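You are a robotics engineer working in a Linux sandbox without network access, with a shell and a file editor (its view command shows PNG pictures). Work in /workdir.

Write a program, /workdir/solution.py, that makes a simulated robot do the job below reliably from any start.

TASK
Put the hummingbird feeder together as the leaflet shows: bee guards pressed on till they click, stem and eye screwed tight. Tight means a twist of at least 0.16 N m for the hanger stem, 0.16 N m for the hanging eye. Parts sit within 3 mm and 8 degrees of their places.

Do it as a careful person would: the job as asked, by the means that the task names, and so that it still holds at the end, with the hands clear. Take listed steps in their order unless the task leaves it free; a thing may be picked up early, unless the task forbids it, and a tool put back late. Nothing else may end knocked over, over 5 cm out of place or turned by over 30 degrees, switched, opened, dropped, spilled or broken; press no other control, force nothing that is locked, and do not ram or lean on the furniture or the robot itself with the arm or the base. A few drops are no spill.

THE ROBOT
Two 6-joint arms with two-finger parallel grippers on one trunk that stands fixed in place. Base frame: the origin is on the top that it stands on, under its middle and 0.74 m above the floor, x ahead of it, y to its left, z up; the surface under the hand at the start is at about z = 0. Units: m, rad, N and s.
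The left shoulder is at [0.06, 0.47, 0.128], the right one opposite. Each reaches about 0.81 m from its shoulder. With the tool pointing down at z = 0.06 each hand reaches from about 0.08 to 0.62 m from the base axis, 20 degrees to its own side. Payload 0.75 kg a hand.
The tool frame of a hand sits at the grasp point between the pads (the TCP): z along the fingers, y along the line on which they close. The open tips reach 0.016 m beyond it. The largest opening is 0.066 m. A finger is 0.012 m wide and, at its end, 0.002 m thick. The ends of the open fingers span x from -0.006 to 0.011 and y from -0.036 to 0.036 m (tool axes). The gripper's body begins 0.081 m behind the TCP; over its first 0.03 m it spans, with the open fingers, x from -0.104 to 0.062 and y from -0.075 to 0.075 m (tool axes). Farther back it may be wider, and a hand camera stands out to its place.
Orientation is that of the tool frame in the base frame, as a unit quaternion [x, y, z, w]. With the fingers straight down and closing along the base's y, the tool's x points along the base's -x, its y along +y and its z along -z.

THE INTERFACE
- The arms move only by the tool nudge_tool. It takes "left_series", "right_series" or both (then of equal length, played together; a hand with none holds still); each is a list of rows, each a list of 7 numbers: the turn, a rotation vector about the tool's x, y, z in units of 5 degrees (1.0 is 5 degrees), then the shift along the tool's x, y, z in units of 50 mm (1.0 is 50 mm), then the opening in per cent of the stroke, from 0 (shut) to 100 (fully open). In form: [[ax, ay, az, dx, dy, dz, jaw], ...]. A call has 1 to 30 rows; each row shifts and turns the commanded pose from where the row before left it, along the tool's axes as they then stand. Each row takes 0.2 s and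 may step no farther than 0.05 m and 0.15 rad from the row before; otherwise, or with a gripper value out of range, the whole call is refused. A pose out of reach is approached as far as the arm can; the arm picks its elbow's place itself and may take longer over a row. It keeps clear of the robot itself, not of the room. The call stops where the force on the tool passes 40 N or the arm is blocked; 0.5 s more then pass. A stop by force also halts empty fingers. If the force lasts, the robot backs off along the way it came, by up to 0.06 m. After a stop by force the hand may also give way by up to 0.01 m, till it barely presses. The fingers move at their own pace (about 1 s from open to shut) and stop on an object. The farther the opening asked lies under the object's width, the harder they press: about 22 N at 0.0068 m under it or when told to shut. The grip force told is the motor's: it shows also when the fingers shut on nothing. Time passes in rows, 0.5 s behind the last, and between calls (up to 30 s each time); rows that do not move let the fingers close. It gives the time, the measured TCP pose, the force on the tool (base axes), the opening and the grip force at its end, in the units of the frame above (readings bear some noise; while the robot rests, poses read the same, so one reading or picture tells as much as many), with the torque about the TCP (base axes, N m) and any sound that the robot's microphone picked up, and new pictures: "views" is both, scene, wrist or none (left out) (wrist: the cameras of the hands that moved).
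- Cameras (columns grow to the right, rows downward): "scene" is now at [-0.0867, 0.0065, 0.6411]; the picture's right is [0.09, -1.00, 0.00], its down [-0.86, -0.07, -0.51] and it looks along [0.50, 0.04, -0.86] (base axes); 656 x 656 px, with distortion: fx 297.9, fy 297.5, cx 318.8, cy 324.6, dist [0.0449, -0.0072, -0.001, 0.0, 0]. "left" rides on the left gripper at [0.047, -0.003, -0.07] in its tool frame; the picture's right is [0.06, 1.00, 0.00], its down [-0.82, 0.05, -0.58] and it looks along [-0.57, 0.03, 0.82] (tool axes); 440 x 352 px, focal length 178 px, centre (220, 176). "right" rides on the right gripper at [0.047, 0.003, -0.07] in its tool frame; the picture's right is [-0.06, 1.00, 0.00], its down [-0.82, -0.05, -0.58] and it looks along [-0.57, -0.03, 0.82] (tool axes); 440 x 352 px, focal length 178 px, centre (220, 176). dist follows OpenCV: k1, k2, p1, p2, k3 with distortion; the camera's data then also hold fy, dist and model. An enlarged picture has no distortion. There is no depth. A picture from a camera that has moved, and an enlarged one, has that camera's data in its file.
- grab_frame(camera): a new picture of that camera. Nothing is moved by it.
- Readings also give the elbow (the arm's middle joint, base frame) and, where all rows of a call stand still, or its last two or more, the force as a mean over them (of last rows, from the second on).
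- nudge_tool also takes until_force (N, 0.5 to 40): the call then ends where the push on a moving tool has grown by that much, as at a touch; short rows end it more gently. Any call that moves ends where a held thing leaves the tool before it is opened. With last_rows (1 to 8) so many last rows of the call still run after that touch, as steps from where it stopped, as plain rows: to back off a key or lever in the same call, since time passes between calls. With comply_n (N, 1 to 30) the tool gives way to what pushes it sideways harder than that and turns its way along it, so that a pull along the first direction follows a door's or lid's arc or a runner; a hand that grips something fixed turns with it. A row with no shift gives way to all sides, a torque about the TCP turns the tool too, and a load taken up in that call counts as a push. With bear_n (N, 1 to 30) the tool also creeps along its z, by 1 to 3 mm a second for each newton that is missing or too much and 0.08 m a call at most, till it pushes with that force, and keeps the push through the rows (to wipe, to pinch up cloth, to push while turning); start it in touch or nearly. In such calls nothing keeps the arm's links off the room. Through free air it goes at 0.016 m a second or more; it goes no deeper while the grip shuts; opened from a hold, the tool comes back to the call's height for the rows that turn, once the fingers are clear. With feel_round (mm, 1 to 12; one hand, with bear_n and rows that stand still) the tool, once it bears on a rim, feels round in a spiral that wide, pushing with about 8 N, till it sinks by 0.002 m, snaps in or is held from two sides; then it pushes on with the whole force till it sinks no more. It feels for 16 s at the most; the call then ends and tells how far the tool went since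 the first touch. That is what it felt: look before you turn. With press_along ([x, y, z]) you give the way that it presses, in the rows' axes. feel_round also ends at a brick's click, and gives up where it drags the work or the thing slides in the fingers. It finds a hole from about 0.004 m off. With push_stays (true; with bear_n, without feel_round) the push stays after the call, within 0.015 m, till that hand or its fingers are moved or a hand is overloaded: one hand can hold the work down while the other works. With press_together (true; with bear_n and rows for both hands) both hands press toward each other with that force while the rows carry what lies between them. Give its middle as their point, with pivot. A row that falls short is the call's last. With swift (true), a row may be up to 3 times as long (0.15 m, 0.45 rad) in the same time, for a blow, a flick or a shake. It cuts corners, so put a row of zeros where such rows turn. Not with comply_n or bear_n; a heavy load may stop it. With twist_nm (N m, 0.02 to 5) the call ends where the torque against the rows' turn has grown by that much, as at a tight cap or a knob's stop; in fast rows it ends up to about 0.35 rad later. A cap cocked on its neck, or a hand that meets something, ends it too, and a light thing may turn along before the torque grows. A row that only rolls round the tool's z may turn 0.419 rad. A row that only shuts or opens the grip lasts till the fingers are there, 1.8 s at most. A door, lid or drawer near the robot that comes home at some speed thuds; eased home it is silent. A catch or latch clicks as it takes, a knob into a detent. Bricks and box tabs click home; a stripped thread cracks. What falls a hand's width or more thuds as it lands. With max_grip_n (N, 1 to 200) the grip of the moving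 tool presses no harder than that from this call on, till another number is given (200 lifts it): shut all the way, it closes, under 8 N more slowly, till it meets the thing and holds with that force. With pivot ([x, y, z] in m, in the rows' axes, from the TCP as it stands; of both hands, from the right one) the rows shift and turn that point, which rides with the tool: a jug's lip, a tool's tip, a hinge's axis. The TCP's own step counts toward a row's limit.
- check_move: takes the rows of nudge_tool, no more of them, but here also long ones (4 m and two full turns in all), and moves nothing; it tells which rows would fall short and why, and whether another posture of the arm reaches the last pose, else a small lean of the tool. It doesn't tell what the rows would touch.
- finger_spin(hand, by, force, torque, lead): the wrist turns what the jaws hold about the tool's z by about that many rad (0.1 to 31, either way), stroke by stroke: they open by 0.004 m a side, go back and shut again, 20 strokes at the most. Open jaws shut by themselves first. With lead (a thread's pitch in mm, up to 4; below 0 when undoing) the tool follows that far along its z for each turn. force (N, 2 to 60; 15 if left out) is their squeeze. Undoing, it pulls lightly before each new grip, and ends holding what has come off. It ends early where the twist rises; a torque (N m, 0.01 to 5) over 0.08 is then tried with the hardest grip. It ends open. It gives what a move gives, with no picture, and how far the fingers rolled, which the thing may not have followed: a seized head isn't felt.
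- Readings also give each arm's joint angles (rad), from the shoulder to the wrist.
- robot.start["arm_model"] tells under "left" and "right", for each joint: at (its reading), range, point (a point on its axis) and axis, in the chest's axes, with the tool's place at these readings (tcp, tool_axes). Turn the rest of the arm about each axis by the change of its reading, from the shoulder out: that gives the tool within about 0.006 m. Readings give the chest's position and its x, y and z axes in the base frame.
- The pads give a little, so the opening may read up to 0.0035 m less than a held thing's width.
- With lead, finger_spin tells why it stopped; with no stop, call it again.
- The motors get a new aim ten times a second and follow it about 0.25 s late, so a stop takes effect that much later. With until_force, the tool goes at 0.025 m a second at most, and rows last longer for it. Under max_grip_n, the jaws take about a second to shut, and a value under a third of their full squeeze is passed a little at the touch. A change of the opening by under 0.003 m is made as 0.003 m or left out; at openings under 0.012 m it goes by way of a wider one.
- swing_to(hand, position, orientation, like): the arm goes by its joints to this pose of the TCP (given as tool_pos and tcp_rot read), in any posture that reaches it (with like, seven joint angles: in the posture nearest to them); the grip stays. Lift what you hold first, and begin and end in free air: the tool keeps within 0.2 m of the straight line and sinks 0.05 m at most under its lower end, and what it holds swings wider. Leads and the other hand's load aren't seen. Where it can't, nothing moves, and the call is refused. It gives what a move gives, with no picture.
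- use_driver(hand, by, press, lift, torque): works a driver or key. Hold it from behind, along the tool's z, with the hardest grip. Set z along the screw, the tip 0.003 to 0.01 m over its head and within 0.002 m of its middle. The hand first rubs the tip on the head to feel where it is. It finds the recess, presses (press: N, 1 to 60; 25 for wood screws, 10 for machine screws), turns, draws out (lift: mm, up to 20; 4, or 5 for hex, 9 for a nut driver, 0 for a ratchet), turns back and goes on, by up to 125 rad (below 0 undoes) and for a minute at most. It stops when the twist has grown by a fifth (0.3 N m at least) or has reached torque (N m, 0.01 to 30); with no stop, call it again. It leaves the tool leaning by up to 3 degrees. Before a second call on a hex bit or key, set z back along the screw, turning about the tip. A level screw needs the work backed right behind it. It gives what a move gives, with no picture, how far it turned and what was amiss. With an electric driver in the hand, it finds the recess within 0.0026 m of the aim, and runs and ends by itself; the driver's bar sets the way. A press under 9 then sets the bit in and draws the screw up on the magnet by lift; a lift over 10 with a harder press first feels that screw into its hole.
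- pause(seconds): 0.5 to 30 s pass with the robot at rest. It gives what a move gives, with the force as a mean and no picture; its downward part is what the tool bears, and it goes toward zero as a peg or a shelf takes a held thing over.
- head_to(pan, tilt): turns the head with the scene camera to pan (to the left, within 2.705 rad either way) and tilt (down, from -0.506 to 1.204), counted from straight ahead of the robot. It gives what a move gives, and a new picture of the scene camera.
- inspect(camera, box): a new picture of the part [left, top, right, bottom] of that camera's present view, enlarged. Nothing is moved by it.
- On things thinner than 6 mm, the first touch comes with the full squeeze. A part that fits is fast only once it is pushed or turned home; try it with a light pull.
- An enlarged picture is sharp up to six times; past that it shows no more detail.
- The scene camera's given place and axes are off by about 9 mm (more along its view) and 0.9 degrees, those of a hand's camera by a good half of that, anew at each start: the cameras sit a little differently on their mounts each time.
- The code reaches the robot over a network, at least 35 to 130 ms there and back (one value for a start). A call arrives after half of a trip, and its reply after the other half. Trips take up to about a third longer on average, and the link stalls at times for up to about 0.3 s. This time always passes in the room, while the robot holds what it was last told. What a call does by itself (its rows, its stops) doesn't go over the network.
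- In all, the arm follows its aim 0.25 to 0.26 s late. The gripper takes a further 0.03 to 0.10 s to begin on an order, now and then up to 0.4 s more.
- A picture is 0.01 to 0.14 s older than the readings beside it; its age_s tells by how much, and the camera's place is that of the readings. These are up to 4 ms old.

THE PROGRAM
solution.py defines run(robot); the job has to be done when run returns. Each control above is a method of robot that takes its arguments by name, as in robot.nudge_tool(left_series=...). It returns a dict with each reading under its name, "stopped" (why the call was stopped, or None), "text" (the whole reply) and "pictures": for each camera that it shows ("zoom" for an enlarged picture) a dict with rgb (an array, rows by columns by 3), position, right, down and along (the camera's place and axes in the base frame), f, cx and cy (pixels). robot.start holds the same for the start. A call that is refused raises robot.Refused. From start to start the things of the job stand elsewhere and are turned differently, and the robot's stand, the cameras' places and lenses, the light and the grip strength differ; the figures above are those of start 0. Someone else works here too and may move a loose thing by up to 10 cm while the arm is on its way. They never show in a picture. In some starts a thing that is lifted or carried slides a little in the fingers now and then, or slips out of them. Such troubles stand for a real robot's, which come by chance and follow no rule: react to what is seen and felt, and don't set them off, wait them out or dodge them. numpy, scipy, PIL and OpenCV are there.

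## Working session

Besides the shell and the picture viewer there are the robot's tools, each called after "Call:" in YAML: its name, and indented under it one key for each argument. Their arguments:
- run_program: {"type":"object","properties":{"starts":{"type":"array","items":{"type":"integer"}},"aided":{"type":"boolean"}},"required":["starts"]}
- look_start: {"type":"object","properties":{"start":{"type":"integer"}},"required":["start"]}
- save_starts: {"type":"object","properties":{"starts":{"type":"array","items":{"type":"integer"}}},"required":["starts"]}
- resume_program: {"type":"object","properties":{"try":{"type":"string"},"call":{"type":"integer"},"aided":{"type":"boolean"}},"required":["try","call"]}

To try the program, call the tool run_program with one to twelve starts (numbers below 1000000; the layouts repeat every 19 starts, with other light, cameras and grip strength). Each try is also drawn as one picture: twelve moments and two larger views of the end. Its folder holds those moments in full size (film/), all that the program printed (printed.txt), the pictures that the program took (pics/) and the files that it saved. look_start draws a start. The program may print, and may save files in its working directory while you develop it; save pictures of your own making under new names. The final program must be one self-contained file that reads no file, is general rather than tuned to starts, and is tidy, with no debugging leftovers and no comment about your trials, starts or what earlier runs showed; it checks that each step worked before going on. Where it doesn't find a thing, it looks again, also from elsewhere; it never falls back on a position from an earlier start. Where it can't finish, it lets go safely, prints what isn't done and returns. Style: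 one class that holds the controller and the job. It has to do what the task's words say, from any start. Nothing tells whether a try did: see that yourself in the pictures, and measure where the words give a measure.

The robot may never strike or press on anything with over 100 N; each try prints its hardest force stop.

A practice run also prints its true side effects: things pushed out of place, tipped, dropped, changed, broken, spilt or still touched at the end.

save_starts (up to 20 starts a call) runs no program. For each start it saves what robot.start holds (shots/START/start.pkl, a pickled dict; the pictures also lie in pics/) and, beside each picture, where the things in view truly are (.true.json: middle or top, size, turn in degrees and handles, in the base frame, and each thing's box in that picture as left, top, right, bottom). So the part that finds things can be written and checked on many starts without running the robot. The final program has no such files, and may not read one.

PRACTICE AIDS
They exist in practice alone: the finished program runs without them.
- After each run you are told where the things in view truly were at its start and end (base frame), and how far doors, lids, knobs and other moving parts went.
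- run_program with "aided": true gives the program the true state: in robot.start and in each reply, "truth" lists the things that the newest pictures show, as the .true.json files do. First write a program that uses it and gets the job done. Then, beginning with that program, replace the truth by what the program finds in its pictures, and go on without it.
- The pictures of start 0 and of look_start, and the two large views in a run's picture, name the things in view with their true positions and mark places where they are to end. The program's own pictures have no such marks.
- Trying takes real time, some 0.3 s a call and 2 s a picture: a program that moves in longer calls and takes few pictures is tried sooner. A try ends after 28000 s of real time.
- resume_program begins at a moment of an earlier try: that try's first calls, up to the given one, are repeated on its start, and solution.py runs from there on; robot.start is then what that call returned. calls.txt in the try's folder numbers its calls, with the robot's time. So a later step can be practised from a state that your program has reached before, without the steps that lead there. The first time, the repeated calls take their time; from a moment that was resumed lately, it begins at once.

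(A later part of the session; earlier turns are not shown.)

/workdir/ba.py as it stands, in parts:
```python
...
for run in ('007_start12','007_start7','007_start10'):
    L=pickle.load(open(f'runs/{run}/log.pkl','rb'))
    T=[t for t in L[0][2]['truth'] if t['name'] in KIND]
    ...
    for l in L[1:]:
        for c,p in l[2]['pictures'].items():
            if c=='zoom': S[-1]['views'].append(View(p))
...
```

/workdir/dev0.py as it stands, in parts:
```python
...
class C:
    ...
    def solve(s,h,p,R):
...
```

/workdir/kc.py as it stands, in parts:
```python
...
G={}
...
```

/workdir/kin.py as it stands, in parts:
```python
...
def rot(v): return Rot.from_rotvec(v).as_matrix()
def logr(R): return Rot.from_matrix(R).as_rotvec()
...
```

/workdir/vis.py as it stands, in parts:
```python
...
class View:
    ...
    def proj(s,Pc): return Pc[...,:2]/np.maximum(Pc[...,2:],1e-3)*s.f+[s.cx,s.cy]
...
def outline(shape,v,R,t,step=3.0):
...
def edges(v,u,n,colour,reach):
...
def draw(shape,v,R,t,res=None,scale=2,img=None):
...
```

```bash
cd /workdir; cat > fing.py <<'EOF'
import pickle,numpy as np,vis
from vis import *
from kin import *
from scipy.optimize import least_squares
np.set_printoptions(precision=2,suppress=True,linewidth=170)
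exec(open('kc.py').read().split('MOD={')[0])
arms=[]
for key,L in G.items():
    h=key[1]
    def f(d):
        s=d['s']; return np.hstack([np.eye(6),d['Jq'],d['Jb']])
    sig=np.r_[[0.006]*3,[0.007]*3,[0.01]*3,[0.05]*3,[0.015]*3]
    A=np.vstack([d['W']@f(d) for d in L]);b=np.concatenate([d['W']@d['y'] for d in L]); w=np.ones(len(b))
    for _ in range(5):
        H=A.T@(A*w[:,None])+np.diag(1/sig**2); x=np.linalg.solve(H,A.T@(w*b)); e=A@x-b; w=np.repeat(1/(1+(e.reshape(-1,6)**2).mean(1)/4),6)
    Rm=Rot.from_matrix([d['R'].T@d['s']['R0'] for d in L]).mean().as_matrix(); tm=np.mean([d['R'].T@(d['s']['t0']-d['p']) for d in L],0)
    C=Rm@np.linalg.inv(H)[:3,:3]@Rm.T
    print(key,'nominal',tm*1000,np.degrees(logr(Rm)),'true',(tm+Rm@x[:3])*1000,'sd',np.sqrt(np.diag(C))*1000,np.sqrt((e.reshape(-1,6)**2).mean(1)).round(1)[:22])
    arms.append(dict(R=Rm@rot(x[3:6]),t=tm+Rm@x[:3],C=C,pics=[(View(d['s']['pics'][0]),d['s']['rep'][h+'_width']) for d in L[:5]],key=key))
for run in ('003_start12','006_start12'):
    for l in pickle.load(open(f'runs/{run}/log.pkl','rb')):
        for h,a in (('left',arms[0]),('right',arms[1])):
            p=l[2]['pictures'].get(h)
            if p and 'rgb' in p and h+'_width' in l[2] and 0.01<l[2][h+'_width']<0.06 and l[2][h+'_grip_force']<2: a['pics'].append((View(p),l[2][h+'_width']))
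print([[w for v,w in a['pics']] for a in arms[:2]])
old=vis.likeness
def lk(c,colour):
    if colour!='dark': return old(c,colour)
    return 1/(1+np.exp(np.clip((c.max(-1)-105)/8,-20,20)))
vis.likeness=lk; vis.FING=-1
class F:
    colour='dark'
    def __init__(s,d,w):
        a,b,y0,t,c,dd,e,f=d
        one=np.array([[x,y,16] for x in (a,b) for y in (y0,y0+t)]+[[x,y,-20] for x in (c,dd) for y in (e,f)],float)/1000+[0,w/2,0]
        s.X=np.r_[one,one*[1,-1,1]]; s.parts=[(0,8),(8,16)]
d=np.array([-6,6,0,1.5,-12,12,4,18.]); d0=d.copy()
for a in arms: a['x']=np.zeros(6)
def pose(a,x):
    R=a['R']@rot(x[3:]); return R.T,-R.T@(a['t']+x[:3])
for rc in (12,12,10,8,5,3,2,2):
    obs=[]
    for i,a in enumerate(arms):
        for v,w in a['pics']:
            A,B,fr,u,n=outline(F(d,w),v,*pose(a,a['x']),2.0); sh=F(d,w)
            keep=(sh.X[A,2]*(1-fr)+sh.X[B,2]*fr)>-0.015
            off,ok=edges(v,u,n,'dark',rc); ok&=keep
            obs.append((i,v,w,A[ok],B[ok],fr[ok,None],(u+n*off[:,None])[ok],n[ok]))
    def res(z):
        out=[]
        for i,v,w,A,B,fr,ue,n in obs:
            X=F(z[:8],w).X; R,t=pose(arms[i],z[8+6*i:14+6*i]); out.append(((v.proj((X[A]*(1-fr)+X[B]*fr)@R.T+t)-ue)*n).sum(1))
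        e=np.concatenate(out); sc=0.2*rc; e=np.sign(e)*sc*np.sqrt(np.log1p((e/sc)**2))
        pr=[np.r_[np.linalg.solve(np.linalg.cholesky(a['C']+np.eye(3)*0.0003**2),z[8+6*i:11+6*i]),z[11+6*i:14+6*i]/0.006] for i,a in enumerate(arms)]
        return np.r_[e*0.7,np.concatenate(pr),(z[:8]-d0)/[3,3,0.3,0.5,3,3,3,3]]
    z=least_squares(res,np.r_[d,np.concatenate([a['x'] for a in arms])],x_scale=np.r_[np.ones(8),np.full(36,1e-3)],max_nfev=6).x
    d=z[:8]
    for i,a in enumerate(arms): a['x']=z[8+6*i:14+6*i]
e=res(z)[:-44]/0.7
print(d,len(e),np.std(e))
for a in arms: print(a['key'],a['x'][:3]*1000,np.degrees(a['x'][3:]))
ims=[]
for a in arms[:2]:
    v,w=a['pics'][-1]; ims.append(draw(F(d,w),v,*pose(a,a['x']),scale=3)[330:750,260:1060])
from PIL import Image; Image.fromarray(np.hstack(ims)).save('v/a.png')
EOF
python3 fing.py
```

```text
('007_start12', 'left') nominal [ 47.27  -2.8  -69.92] [-28.07 -26.44  83.65] true [ 47.82   2.03 -70.34] sd [0.22 0.37 0.46] [0.3 0.5 2.2 1.1 0.9 1.8 0.4 2.9 2.  2.6 3.  0.9 0.8 1.3 2.9]
('007_start12', 'right') nominal [ 47.3    2.79 -70.07] [-26.89 -28.52  90.22] true [ 44.99   5.38 -74.34] sd [0.25 0.36 0.55] [4.1 2.5 0.9 3.1 2.  2.3 0.9 0.6 2.  4.  2.1 1.4 4.3 1.9 1.4 0.9 0.9 3.  1.7 1.5 3.2 2.4]
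('007_start7', 'left') nominal [ 47.14  -2.87 -69.91] [-28.01 -26.44  83.67] true [ 48.13  -6.95 -69.98] sd [0.37 0.51 0.97] [0.7 1.2 1.2 0.5 0.8 0.8 3.5 0.7 1.2 0.8 0.4]
('007_start7', 'right') nominal [ 47.11   2.9  -70.05] [-26.86 -28.5   90.23] true [ 53.5   -0.28 -73.43] sd [0.27 0.37 0.44] [0.6 0.4 0.4 1.5 0.5 0.5 0.8 2.1 0.3 0.6 0.4 1.5 0.2 0.4 0.3 1.4 0.4 0.6 0.4 1.3 0.3 0.4]
('007_start10', 'left') nominal [ 47.37  -3.04 -69.9 ] [-28.08 -26.49  83.68] true [ 50.71  -1.46 -71.33] sd [0.24 0.4  0.53] [0.6 0.5 0.9 0.7 0.7 0.5 0.4 0.6 0.6 0.6 0.7 0.4 0.6 0.4]
('007_start10', 'right') nominal [ 47.25   2.67 -70.13] [-26.86 -28.56  90.27] true [ 51.41  -5.17 -80.4 ] sd [0.41 0.57 0.95] [0.9 0.6 0.5 0.7 0.6 0.3 0.4 0.3 1.1 0.5 0.3 1.1]
[[0.0661, 0.0661, 0.0661, 0.0661, 0.0661, 0.0461], [0.0661, 0.0661, 0.0661, 0.0661, 0.0661, 0.0394]]
[ -1.89   8.01   0.2    1.69 -14.43  15.11   3.58  18.31] 4446 0.14763842562198815
('007_start12', 'left') [-0.05 -0.2  -0.1 ] [-0.06  0.09 -0.05]
('007_start12', 'right') [0.02 0.32 2.31] [ 0.04  0.09 -0.15]
('007_start7', 'left') [-0.31  0.16 -1.62] [ 0.   0.1 -0.2]
('007_start7', 'right') [ 0.15  0.03 -0.66] [-0.04 -0.04  0.07]
('007_start10', 'left') [-0.47  0.12 -0.15] [-0.14  0.21 -0.22]
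('007_start10', 'right') [ 0.9   0.41 -0.9 ] [0.16 0.03 0.58]
```

```bash
cd /workdir && ls && cat dev0.py && cat kin.py
```

```text
__pycache__
ba.pkl
ba.py
dev0.py
fing.py
kc.py
kin.py
mont.py
pics
runs
shots
solution.py
start0
t1.py
v
vis.py
import numpy as np, pickle, os, time
from scipy.spatial.transform import Rotation as Rot
from kin import *
np.set_printoptions(precision=4, suppress=True, linewidth=150)
LOG=[]
def say(*a):
    with open('dev.txt','a') as f: print(*a,file=f)
def slim(r):
    o={k:v for k,v in r.items() if k!='pictures'}
    o['pictures']={c:dict(p) for c,p in (r.get('pictures') or {}).items()}
    return o
def down(yaw=0,tilt=0):
    return Rot.from_euler('z',yaw,degrees=True).as_matrix()@np.diag([-1.,1,-1])@Rot.from_euler('y',tilt,degrees=True).as_matrix()
class C:
    def __init__(s, robot):
        s.r=robot; s.last=dict(robot.start); s.jaw={h:100*min(1,s.last[h+'_width']/0.066) for h in ('left','right')}
        s.cmd={h:s.pose(h) for h in s.jaw}
        s.k={h:Kin(robot.start['arm_model'][h],np.array([0,0,0.128])) for h in s.jaw}
        s.qc={h:s.k[h].ik(*s.cmd[h],s.q(h)) for h in s.jaw}
        LOG.append(('start',{},slim(robot.start),dict(s.cmd),0,''))
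        s.tag=''
    def q(s,h): return np.array(s.last[h+'_joint angles'])[J]
    def call(s,name,**kw):
        t=time.time()
        r=getattr(s.r,name)(**kw)
        s.last.update({k:v for k,v in r.items() if v is not None})
        LOG.append((name,kw,slim(r),dict(s.cmd),time.time()-t,s.tag))
        return r
    def pose(s,h):
        return np.array(s.last[h+'_tool_pos']), Rot.from_quat(s.last[h+'_tcp_rot']).as_matrix()
    def rows(s,h,p1,R1,step=0.03,ast=0.12,hold=0):
        p0,R0=s.cmd[h]
        w=logr(R0.T@R1)
        n=int(max(1,np.ceil(np.linalg.norm(p1-p0)/step),np.ceil(np.linalg.norm(w)/ast)))
        out=[];R=R0
        for i in range(n):
            out.append([*map(float,w/n/np.radians(5)),*map(float,R.T@(p1-p0)/n/0.05),s.jaw[h]])
            R=R@rot(w/n)
        out+=[[0,0,0,0,0,0,s.jaw[h]]]*hold
        s.cmd[h]=(np.array(p1),R1)
        return out
    def play(s,h,rows,**kw):
        while len(rows)>30:
            s.call('nudge_tool',**{h+'_series':rows[:30]}); rows=rows[30:]
        r=s.call('nudge_tool',**{h+'_series':rows},**kw)
        p,R=s.cmd[h]; pm,Rm=s.pose(h)
        say(len(LOG)-1,h,'cmd',np.array(p),'err',np.round((pm-p)*1000,1),'rot',np.round(np.degrees(logr(Rm@R.T)),2),'F',r[h+'_contact_force'],'w',r[h+'_width'],r['stopped'],r['time'],r.get('sound',''))
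        return r
    def go(s,h,p,R=None,hold=0,step=0.03,**kw):
        if R is None: R=s.cmd[h][1]
        return s.play(h,s.rows(h,np.array(p,float),R,hold=hold,step=step),**kw)
    def solve(s,h,p,R):
        sg=-1 if h=='left' else 1
        best=None
        for q5 in (0,-2,2):
            w=p-0.2*R[:,2]; b=s.k[h].pt[0]
            q=s.k[h].ik(p,R,[sg*np.arctan2(w[1]-b[1],w[0]-b[0]),0.2,1.5,0,1.3,q5])
            q=(q+np.pi)%(2*np.pi)-np.pi
            pp,RR=s.k[h].fk(q)
            if np.linalg.norm(pp-p)<1e-4 and np.abs(logr(RR@R.T)).max()<1e-3 and (q>s.k[h].rng[:,0]+.05).all() and (q<s.k[h].rng[:,1]-.05).all() and q[4]>0.15: return q
    def jgo(s,h,p,R,**kw):
        p=np.array(p,float)
        q1=s.solve(h,p,R)
        if q1 is None: say('unreachable',h,p); return None
        q0=s.k[h].ik(*s.cmd[h],s.q(h))
        n=int(np.ceil(np.abs(q1-q0).max()/0.1))+1
        rows=[]
        for i in range(1,n+1): rows+=s.rows(h,*s.k[h].fk(q0+(q1-q0)*i/n),step=0.048,ast=0.145)
        return s.play(h,rows,**kw)
    def grip(s,h,j,**kw):
        s.jaw[h]=j; return s.go(h,*s.cmd[h],**kw)
    def zoom(s,cam,P,half,pic=None):
        p=pic or s.call('grab_frame',camera=cam)['pictures'][cam]
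        d=np.array(P)-p['position']; z=d@p['along']
        u,v=p['cx']+p['f']*d@p['right']/z,p['cy']+p['f']*d@p['down']/z
        H,W=p['rgb'].shape[:2]
        r=max(half*p['f']/z,H/12); ru=r*W/H
        u=np.clip(u,ru,W-ru);v=np.clip(v,r,H-r)
        return s.call('inspect',camera=cam,box=[int(u-ru),int(v-r),int(u+ru),int(v+r)])['pictures']['zoom']
def things(r,name): return [t for t in r['truth'] if name in t['name']]
def dump(): pickle.dump(LOG,open('log.pkl','wb'))
import numpy as np
from scipy.spatial.transform import Rotation as Rot
J=[0,1,3,4,5,6]
def rot(v): return Rot.from_rotvec(v).as_matrix()
def logr(R): return Rot.from_matrix(R).as_rotvec()
class Kin:
    def __init__(s,m,chest):
        s.at=np.array(m['at'])[J]; s.rng=np.array(m['range'])[J]
        s.pt=np.array(m['point'])[J]+chest; s.ax=np.array(m['axis'])[J]; s.ax/=np.linalg.norm(s.ax,axis=1)[:,None]
        s.tcp=np.array(m['tcp'])+chest; s.R=Rot.from_matrix(np.array(m['tool_axes']).T).as_matrix()
    def fk(s,q,full=False):
        R=np.eye(3);t=np.zeros(3);P=[];A=[]
        for i in range(6):
            P.append(R@s.pt[i]+t);A.append(R@s.ax[i])
            Ri=rot(s.ax[i]*(q[i]-s.at[i])); t=t+R@(s.pt[i]-Ri@s.pt[i]); R=R@Ri
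        p=R@s.tcp+t
        if full:
            P=np.array(P);A=np.array(A)
            return p,R@s.R,np.vstack([np.cross(A,p-P).T,A.T]),P,A
        return p,R@s.R
    def ik(s,p,R,q):
        q=np.array(q,float)
        for _ in range(30):
            pp,RR,Jm,_,_=s.fk(q,True)
            e=np.r_[p-pp,logr(R@RR.T)]
            if np.abs(e).max()<1e-7: break
            d=np.linalg.solve(Jm.T@Jm+1e-7*np.eye(6),Jm.T@e); q+=d*min(1,0.4/np.abs(d).max())
        return q
```

```bash
cd /workdir && cat vis.py
```

```text
import numpy as np, cv2
from kin import rot, logr
cv2.setNumThreads(1)
def rz(a): return rot([0,0,a])
def turned(profile, n=32, at=(0,0)):
    a=np.arange(n)*2*np.pi/n
    return np.concatenate([np.c_[at[0]+r*np.cos(a),at[1]+r*np.sin(a),np.full(n,z)] for r,z in profile])
def hoop(R,r,n,m=12):
    b=np.arange(m)*2*np.pi/m
    sec=np.c_[R+r*np.cos(b),np.zeros(m),r*np.sin(b)]
    return [np.r_[sec@rz(2*np.pi*k/n).T,sec@rz(2*np.pi*(k+1)/n).T] for k in range(n)]
def five(body,phase=0): return [body@rz(phase+k*0.4*np.pi).T for k in range(5)]
DIMS=dict(
 cover=dict(ringR=101.5,ringr=3,ringz=2,disc=81,th=3,sw=3,sz=3,hub=18,hubz=19,pegR=54,peg=4,pegz=28),
 flower=dict(c=10,r=7.5,z1=9.5,c0=6.5,r0=5.5,z0=6,top=15,foot=8.5),
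 guard=dict(r=8,z=10.5,r2=6,z2=15,top=16),
 moat=dict(r=26,h=24,r0=26),
 stem=dict(r=13,h=18,sh=6.5,fl=10,f0=55,f1=58,rod=3,top=88),
 eye=dict(r=11,h=15,nk=7,nz=19,R=14.5,t=3,c=33),
 dish=dict(r=79,h=30,r1=78,h1=18,r0=62),
 post=dict(r=10,z0=3,h=30),
 stud=dict(r=3,top=64),
)
def bodies(kind,d):
    if kind=='cover':
        spoke=np.array([[x,y,z] for x in (d['disc']-3,d['ringR']) for y in (-d['sw'],d['sw']) for z in (0,d['sz'])])
        return [turned([(d['disc'],0),(d['disc'],d['th'])],90),turned([(d['hub'],0),(d['hub'],d['hubz'])])]+[b+[0,0,d['ringz']] for b in hoop(d['ringR'],d['ringr'],60)]+five(spoke,0.2*np.pi)+five(turned([(d['peg'],0),(d['peg'],d['pegz']-4),(2,d['pegz'])],16,(d['pegR'],0)))
    if kind=='flower':
        return [turned([(d['foot'],0),(d['foot'],d['top'])]),turned([(12,d['z1']),(12,d['top'])])]+five(np.r_[turned([(d['r'],d['z1']),(d['r'],d['top'])],32,(d['c'],0)),turned([(d['r0'],d['z0'])],32,(d['c0'],0))])
    if kind=='guard': return [turned([(d['r'],0),(d['r'],d['z']),(d['r2'],d['z2']),(1,d['top'])],40)]
    if kind=='moat': return [turned([(d['r0'],0),(d['r'],d['h'])],60)]
    if kind=='stem': return [turned([(d['r'],0),(d['r'],d['h'])],40),turned([(d['sh'],1),(d['sh'],d['f1'])]),turned([(d['fl'],d['f0']),(d['fl'],d['f1'])]),turned([(d['rod'],d['f0']),(d['rod'],d['top']-1),(d['rod']-1,d['top'])],16)]
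    if kind=='eye': return [turned([(d['r'],0),(d['r'],d['h'])],40),turned([(d['nk'],1),(d['nk'],d['nz'])])]+[b[:,[0,2,1]]+[0,0,d['c']] for b in hoop(d['R'],d['t'],24)]
    if kind=='dish': return [turned([(d['r0'],0),(d['r1'],d['h1']),(d['r'],d['h'])],90)]
    if kind=='post': return [turned([(d['r'],d['z0']),(d['r'],d['h'])],40)]
    if kind=='stud': return [turned([(d['r'],30),(d['r'],d['top']-1),(d['r']-1,d['top'])],16)]
COL=dict(cover='red',moat='red',post='red',flower='white',dish='white',guard='gold',stem='gold',eye='gold',stud='gold')
class Shape:
    def __init__(s,kind,d=None):
        b=bodies(kind,d or DIMS[kind]); s.kind=kind; s.colour=COL[kind]
        s.X=np.concatenate(b)/1000; e=np.cumsum([0]+[len(x) for x in b]); s.parts=list(zip(e[:-1],e[1:]))
class View:
    def __init__(s,pic):
        img=pic['rgb']; s.f,s.cx,s.cy=pic['f'],pic['cx']-OFF,pic['cy']-OFF
        if 'dist' in pic:
            K=np.array([[s.f,0,s.cx],[0,pic['fy'],s.cy],[0,0,1]]); K2=K.copy(); K2[1,1]=s.f
            img=cv2.undistort(img,K,np.array(pic['dist'],float),None,K2)
        s.rgb=img; s.img=cv2.GaussianBlur(img.astype(np.float32),(0,0),0.7)
        U,_,V=np.linalg.svd(np.c_[pic['right'],pic['down'],pic['along']]); s.R=U@V; s.t=np.array(pic['position'])
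        s.h,s.w=img.shape[:2]
    def proj(s,Pc): return Pc[...,:2]/np.maximum(Pc[...,2:],1e-3)*s.f+[s.cx,s.cy]
    def sample(s,uv): return cv2.remap(s.img,uv[...,0].astype(np.float32),uv[...,1].astype(np.float32),cv2.INTER_CUBIC,borderMode=cv2.BORDER_REPLICATE)
OFF=0.5
def likeness(c,colour):
    r,g,b=c[...,0],c[...,1],c[...,2]; top=c.max(-1)+10
    if colour=='red': x=((r-np.maximum(g,b))/top-0.2)/0.08
    elif colour=='gold': x=np.minimum((np.minimum(r,g)-b)/top-0.12,0.45-(r-g)/top)/0.05
    elif colour=='white': x=np.minimum((c.min(-1)/top-0.8)/0.03,(top-120)/15)
    return 1/(1+np.exp(-np.clip(x,-20,20)))
def outline(shape,v,R,t,step=3.0):
    Pc=shape.X@R.T+t; uv=v.proj(Pc).astype(np.float32)
    mask=np.zeros((v.h*2,v.w*2),np.uint8); A=[];B=[]
    for a,b in shape.parts:
        if Pc[a:b,2].min()<0.01: continue
        i=cv2.convexHull(uv[a:b],returnPoints=False)[:,0]+a
        cv2.fillConvexPoly(mask,np.round((uv[i]*2+0.5)*8).astype(np.int32),1,shift=3)
        A.append(i);B.append(np.roll(i,-1))
    if not A: return np.zeros(0,int),np.zeros(0,int),np.zeros(0),np.zeros((0,2)),np.zeros((0,2))
    A=np.concatenate(A);B=np.concatenate(B); d=uv[B]-uv[A]; L=np.linalg.norm(d,axis=1)+1e-9
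    near=(np.abs(uv[A]-[v.w/2,v.h/2]).max(1)<v.w+L); A,B,d,L=A[near],B[near],d[near],L[near]
    S=np.r_[0,np.cumsum(L)]; at=np.arange(0,S[-1],step); k=np.searchsorted(S,at,'right')-1; fr=(at-S[k])/L[k]
    u=uv[A[k]]+d[k]*fr[:,None]; n=np.c_[d[k,1],-d[k,0]]/L[k,None]
    za,zb=Pc[A[k],2],Pc[B[k],2]; fr=fr*za/(fr*za+(1-fr)*zb)
    ok=(u>4).all(1)&(u<[v.w-5,v.h-5]).all(1)
    for o in (1.2,3):
        q=np.clip(np.round((u+n*o)*2+0.5).astype(int),0,[v.w*2-1,v.h*2-1]); ok&=mask[q[:,1],q[:,0]]==0
    return A[k][ok],B[k][ok],fr[ok],u[ok],n[ok]
def edges(v,u,n,colour,reach):
    T=np.arange(-reach-3,reach+3.01,0.5)
    c=v.sample(u[:,None]+n[:,None]*T[None,:,None])
    g=np.linalg.norm(c[:,7:-5]-c[:,5:-7],axis=2); like=likeness(c,colour)
    inn=np.maximum(like[:,2:-10],like[:,:-12]); out=np.minimum(like[:,10:-2],like[:,12:])
    sc=g*inn*(1-out)*np.exp(-0.5*(T[6:-6]/reach)**2)
    sc[:,1:-1]*=(g[:,1:-1]>=g[:,:-2])&(g[:,1:-1]>=g[:,2:]); sc[:,[0,-1]]=0
    k=np.clip(sc.argmax(1),1,g.shape[1]-2); i=np.arange(len(u))
    a,b,d=g[i,k-1],g[i,k],g[i,k+1]
    off=T[k+6]+0.25*(a-d)/np.minimum(a-2*b+d,-1e-6)
    o=c[i,k+12]; finger=(o.max(1)<FING*c[i,k].max(1))&(np.minimum(o[:,1],o[:,2])<1.15*o[:,0]+4)&((o[:,0]<1.8*o[:,1]+10))
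    return off,(sc[i,k]>4)&~finger
FING=0.62
def fit(shape,views,R,t,sig_t=0.02,sig_r=0.1,reach=(10,6,4,3,2,2),step=3.0,free=None):
    R0,t0=R,t; W=np.diag(1/np.r_[np.broadcast_to(sig_t,3),np.broadcast_to(sig_r,3)]**2)
    out=None
    for rc in reach:
        obs=[];total=0
        for v in views:
            A,B,fr,u,n=outline(shape,v,R,t,step); total+=len(u)
            if len(u)==0: continue
            off,ok=edges(v,u,n,shape.colour,rc)
            obs.append((v,A[ok],B[ok],fr[ok],(u+n*off[:,None])[ok],n[ok]))
        if sum(len(o[1]) for o in obs)<6: return None
        for it in range(3):
            Js=[];es=[]
            for v,A,B,fr,ue,n in obs:
                X=shape.X[A]*(1-fr[:,None])+shape.X[B]*fr[:,None]; P=X@R.T+t
                es.append(((v.proj(P)-ue)*n).sum(1))
                gr=np.c_[n,-(n*P[:,:2]).sum(1)/P[:,2]]*v.f/P[:,2:]
                gr=gr@R
                Js.append(np.c_[gr,np.cross(X,gr)])
            Jm=np.concatenate(Js);e=np.concatenate(es)
            w=1/(1+(e/(0.25*rc))**2)**2/0.7**2
            H=Jm.T@(Jm*w[:,None])
            d=np.linalg.solve(H+W,-Jm.T@(w*e)-W@np.r_[R.T@(t-t0),logr(R0.T@R)])
            t=t+R@d[:3];R=R@rot(d[3:])
    return dict(R=R,t=t,H=H,obs=obs,e=e,n=int((abs(e)<1).sum()),total=total,rms=float(np.sqrt(np.mean(np.minimum(e**2,1)))))
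def draw(shape,v,R,t,res=None,scale=2,img=None):
    if img is None: img=cv2.resize(v.rgb,None,fx=scale,fy=scale,interpolation=cv2.INTER_CUBIC)
    A,B,fr,u,n=outline(shape,v,R,t,2.0)
    for p in (u+0.5)*scale-0.5: cv2.circle(img,tuple(np.round(p*8).astype(int)),4,(0,0,255),-1,cv2.LINE_AA,3)
    if res:
        for o in res['obs']:
            if o[0] is v:
                for p in (o[4]+0.5)*scale-0.5: cv2.circle(img,tuple(np.round(p*8).astype(int)),5,(0,255,0),-1,cv2.LINE_AA,3)
    return img
KIND={'feeder dish':'dish','feeder cover':'cover','feeder flower':'flower','ant moat':'moat','bee guard':'guard','hanger stem':'stem','hanging eye':'eye'}
def true_pose(t):
    k=KIND[t['name']]; c=np.array(t['centre'],float); y=np.radians(t['yaw'])
    if k in('stem','eye'): return k,None,c
    return k,rz(y),np.r_[c[:2],0]
def evidence(v,colour):
    if not hasattr(v,'ev'): v.ev={}
    if colour not in v.ev:
        c=v.img; like=likeness(c,colour)
        dark=(c.max(-1)<110)&(np.minimum(c[...,1],c[...,2])<1.15*c[...,0]+4)
        v.ev[colour]=np.where(dark&(like<0.5),0,2*like-1).astype(np.float32)
    return v.ev[colour]
def coarse(shape,v,poses,window):
    """best (score,R,t) over poses, shifted across the view by up to window metres"""
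    best=(-9,None,None); ev=evidence(v,shape.colour)
    for R,t in poses:
        Pc=shape.X@R.T+t
        if Pc[:,2].min()<0.01: continue
        uv=v.proj(Pc); lo=np.maximum(uv.min(0),0); hi=np.minimum(uv.max(0),[v.w,v.h])
        if (hi-lo).min()<3: continue
        k=max(1,(hi-lo).max()/(50 if shape.kind!='cover' else 160)); pad=4; win=int(np.ceil(window*v.f/t[2]/k))
        o=lo-pad*k; size=np.ceil((hi-lo)/k+2*pad).astype(int)
        m=np.zeros(size[::-1],np.uint8)
        for a,b in shape.parts:
            cv2.fillConvexPoly(m,cv2.convexHull(np.round((uv[a:b]-o)/k*8).astype(np.int32)),1,shift=3)
        band=cv2.dilate(m,np.ones((7,7),np.uint8))-m; core=m.astype(np.float32)
        if shape.kind=='cover': core=core*(1-0.9*cv2.erode(m,np.ones((7,7),np.uint8)))
        tpl=(core/max(core.sum(),1)-band/max(band.sum(),1)).astype(np.float32)/2
        M=np.array([[k,0,o[0]-win*k],[0,k,o[1]-win*k]])
        area=cv2.warpAffine(ev,M,tuple(size+2*win),flags=cv2.INTER_LINEAR|cv2.WARP_INVERSE_MAP)
        sc=cv2.matchTemplate(area,tpl,cv2.TM_CCORR); _,s,_,at=cv2.minMaxLoc(sc)
        if s>best[0]:
            c=Pc.mean(0); sh=(np.array(at)-win)*k
            best=(s,R,t+np.r_[sh*c[2]/v.f,0])
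    return best
def lying(kind,c,a):
    tilt=np.radians(96 if kind=='stem' else 104)
    R=rz(a)@rot([0,tilt,0])@rz(np.pi/2)
    return R,np.array(c)-R[:,2]*(0.044 if kind=='stem' else 0.025)
def guesses(k,t):
    _,R,p=true_pose(t)
    if R is None: return [lying(k,p,a) for a in np.radians(np.arange(0,360,10))]
    if k in('cover','flower'): return [(R@rz(a),p) for a in np.radians(np.arange(0,72,4 if k=='cover' else 12))]
    return [(R,p)]
```

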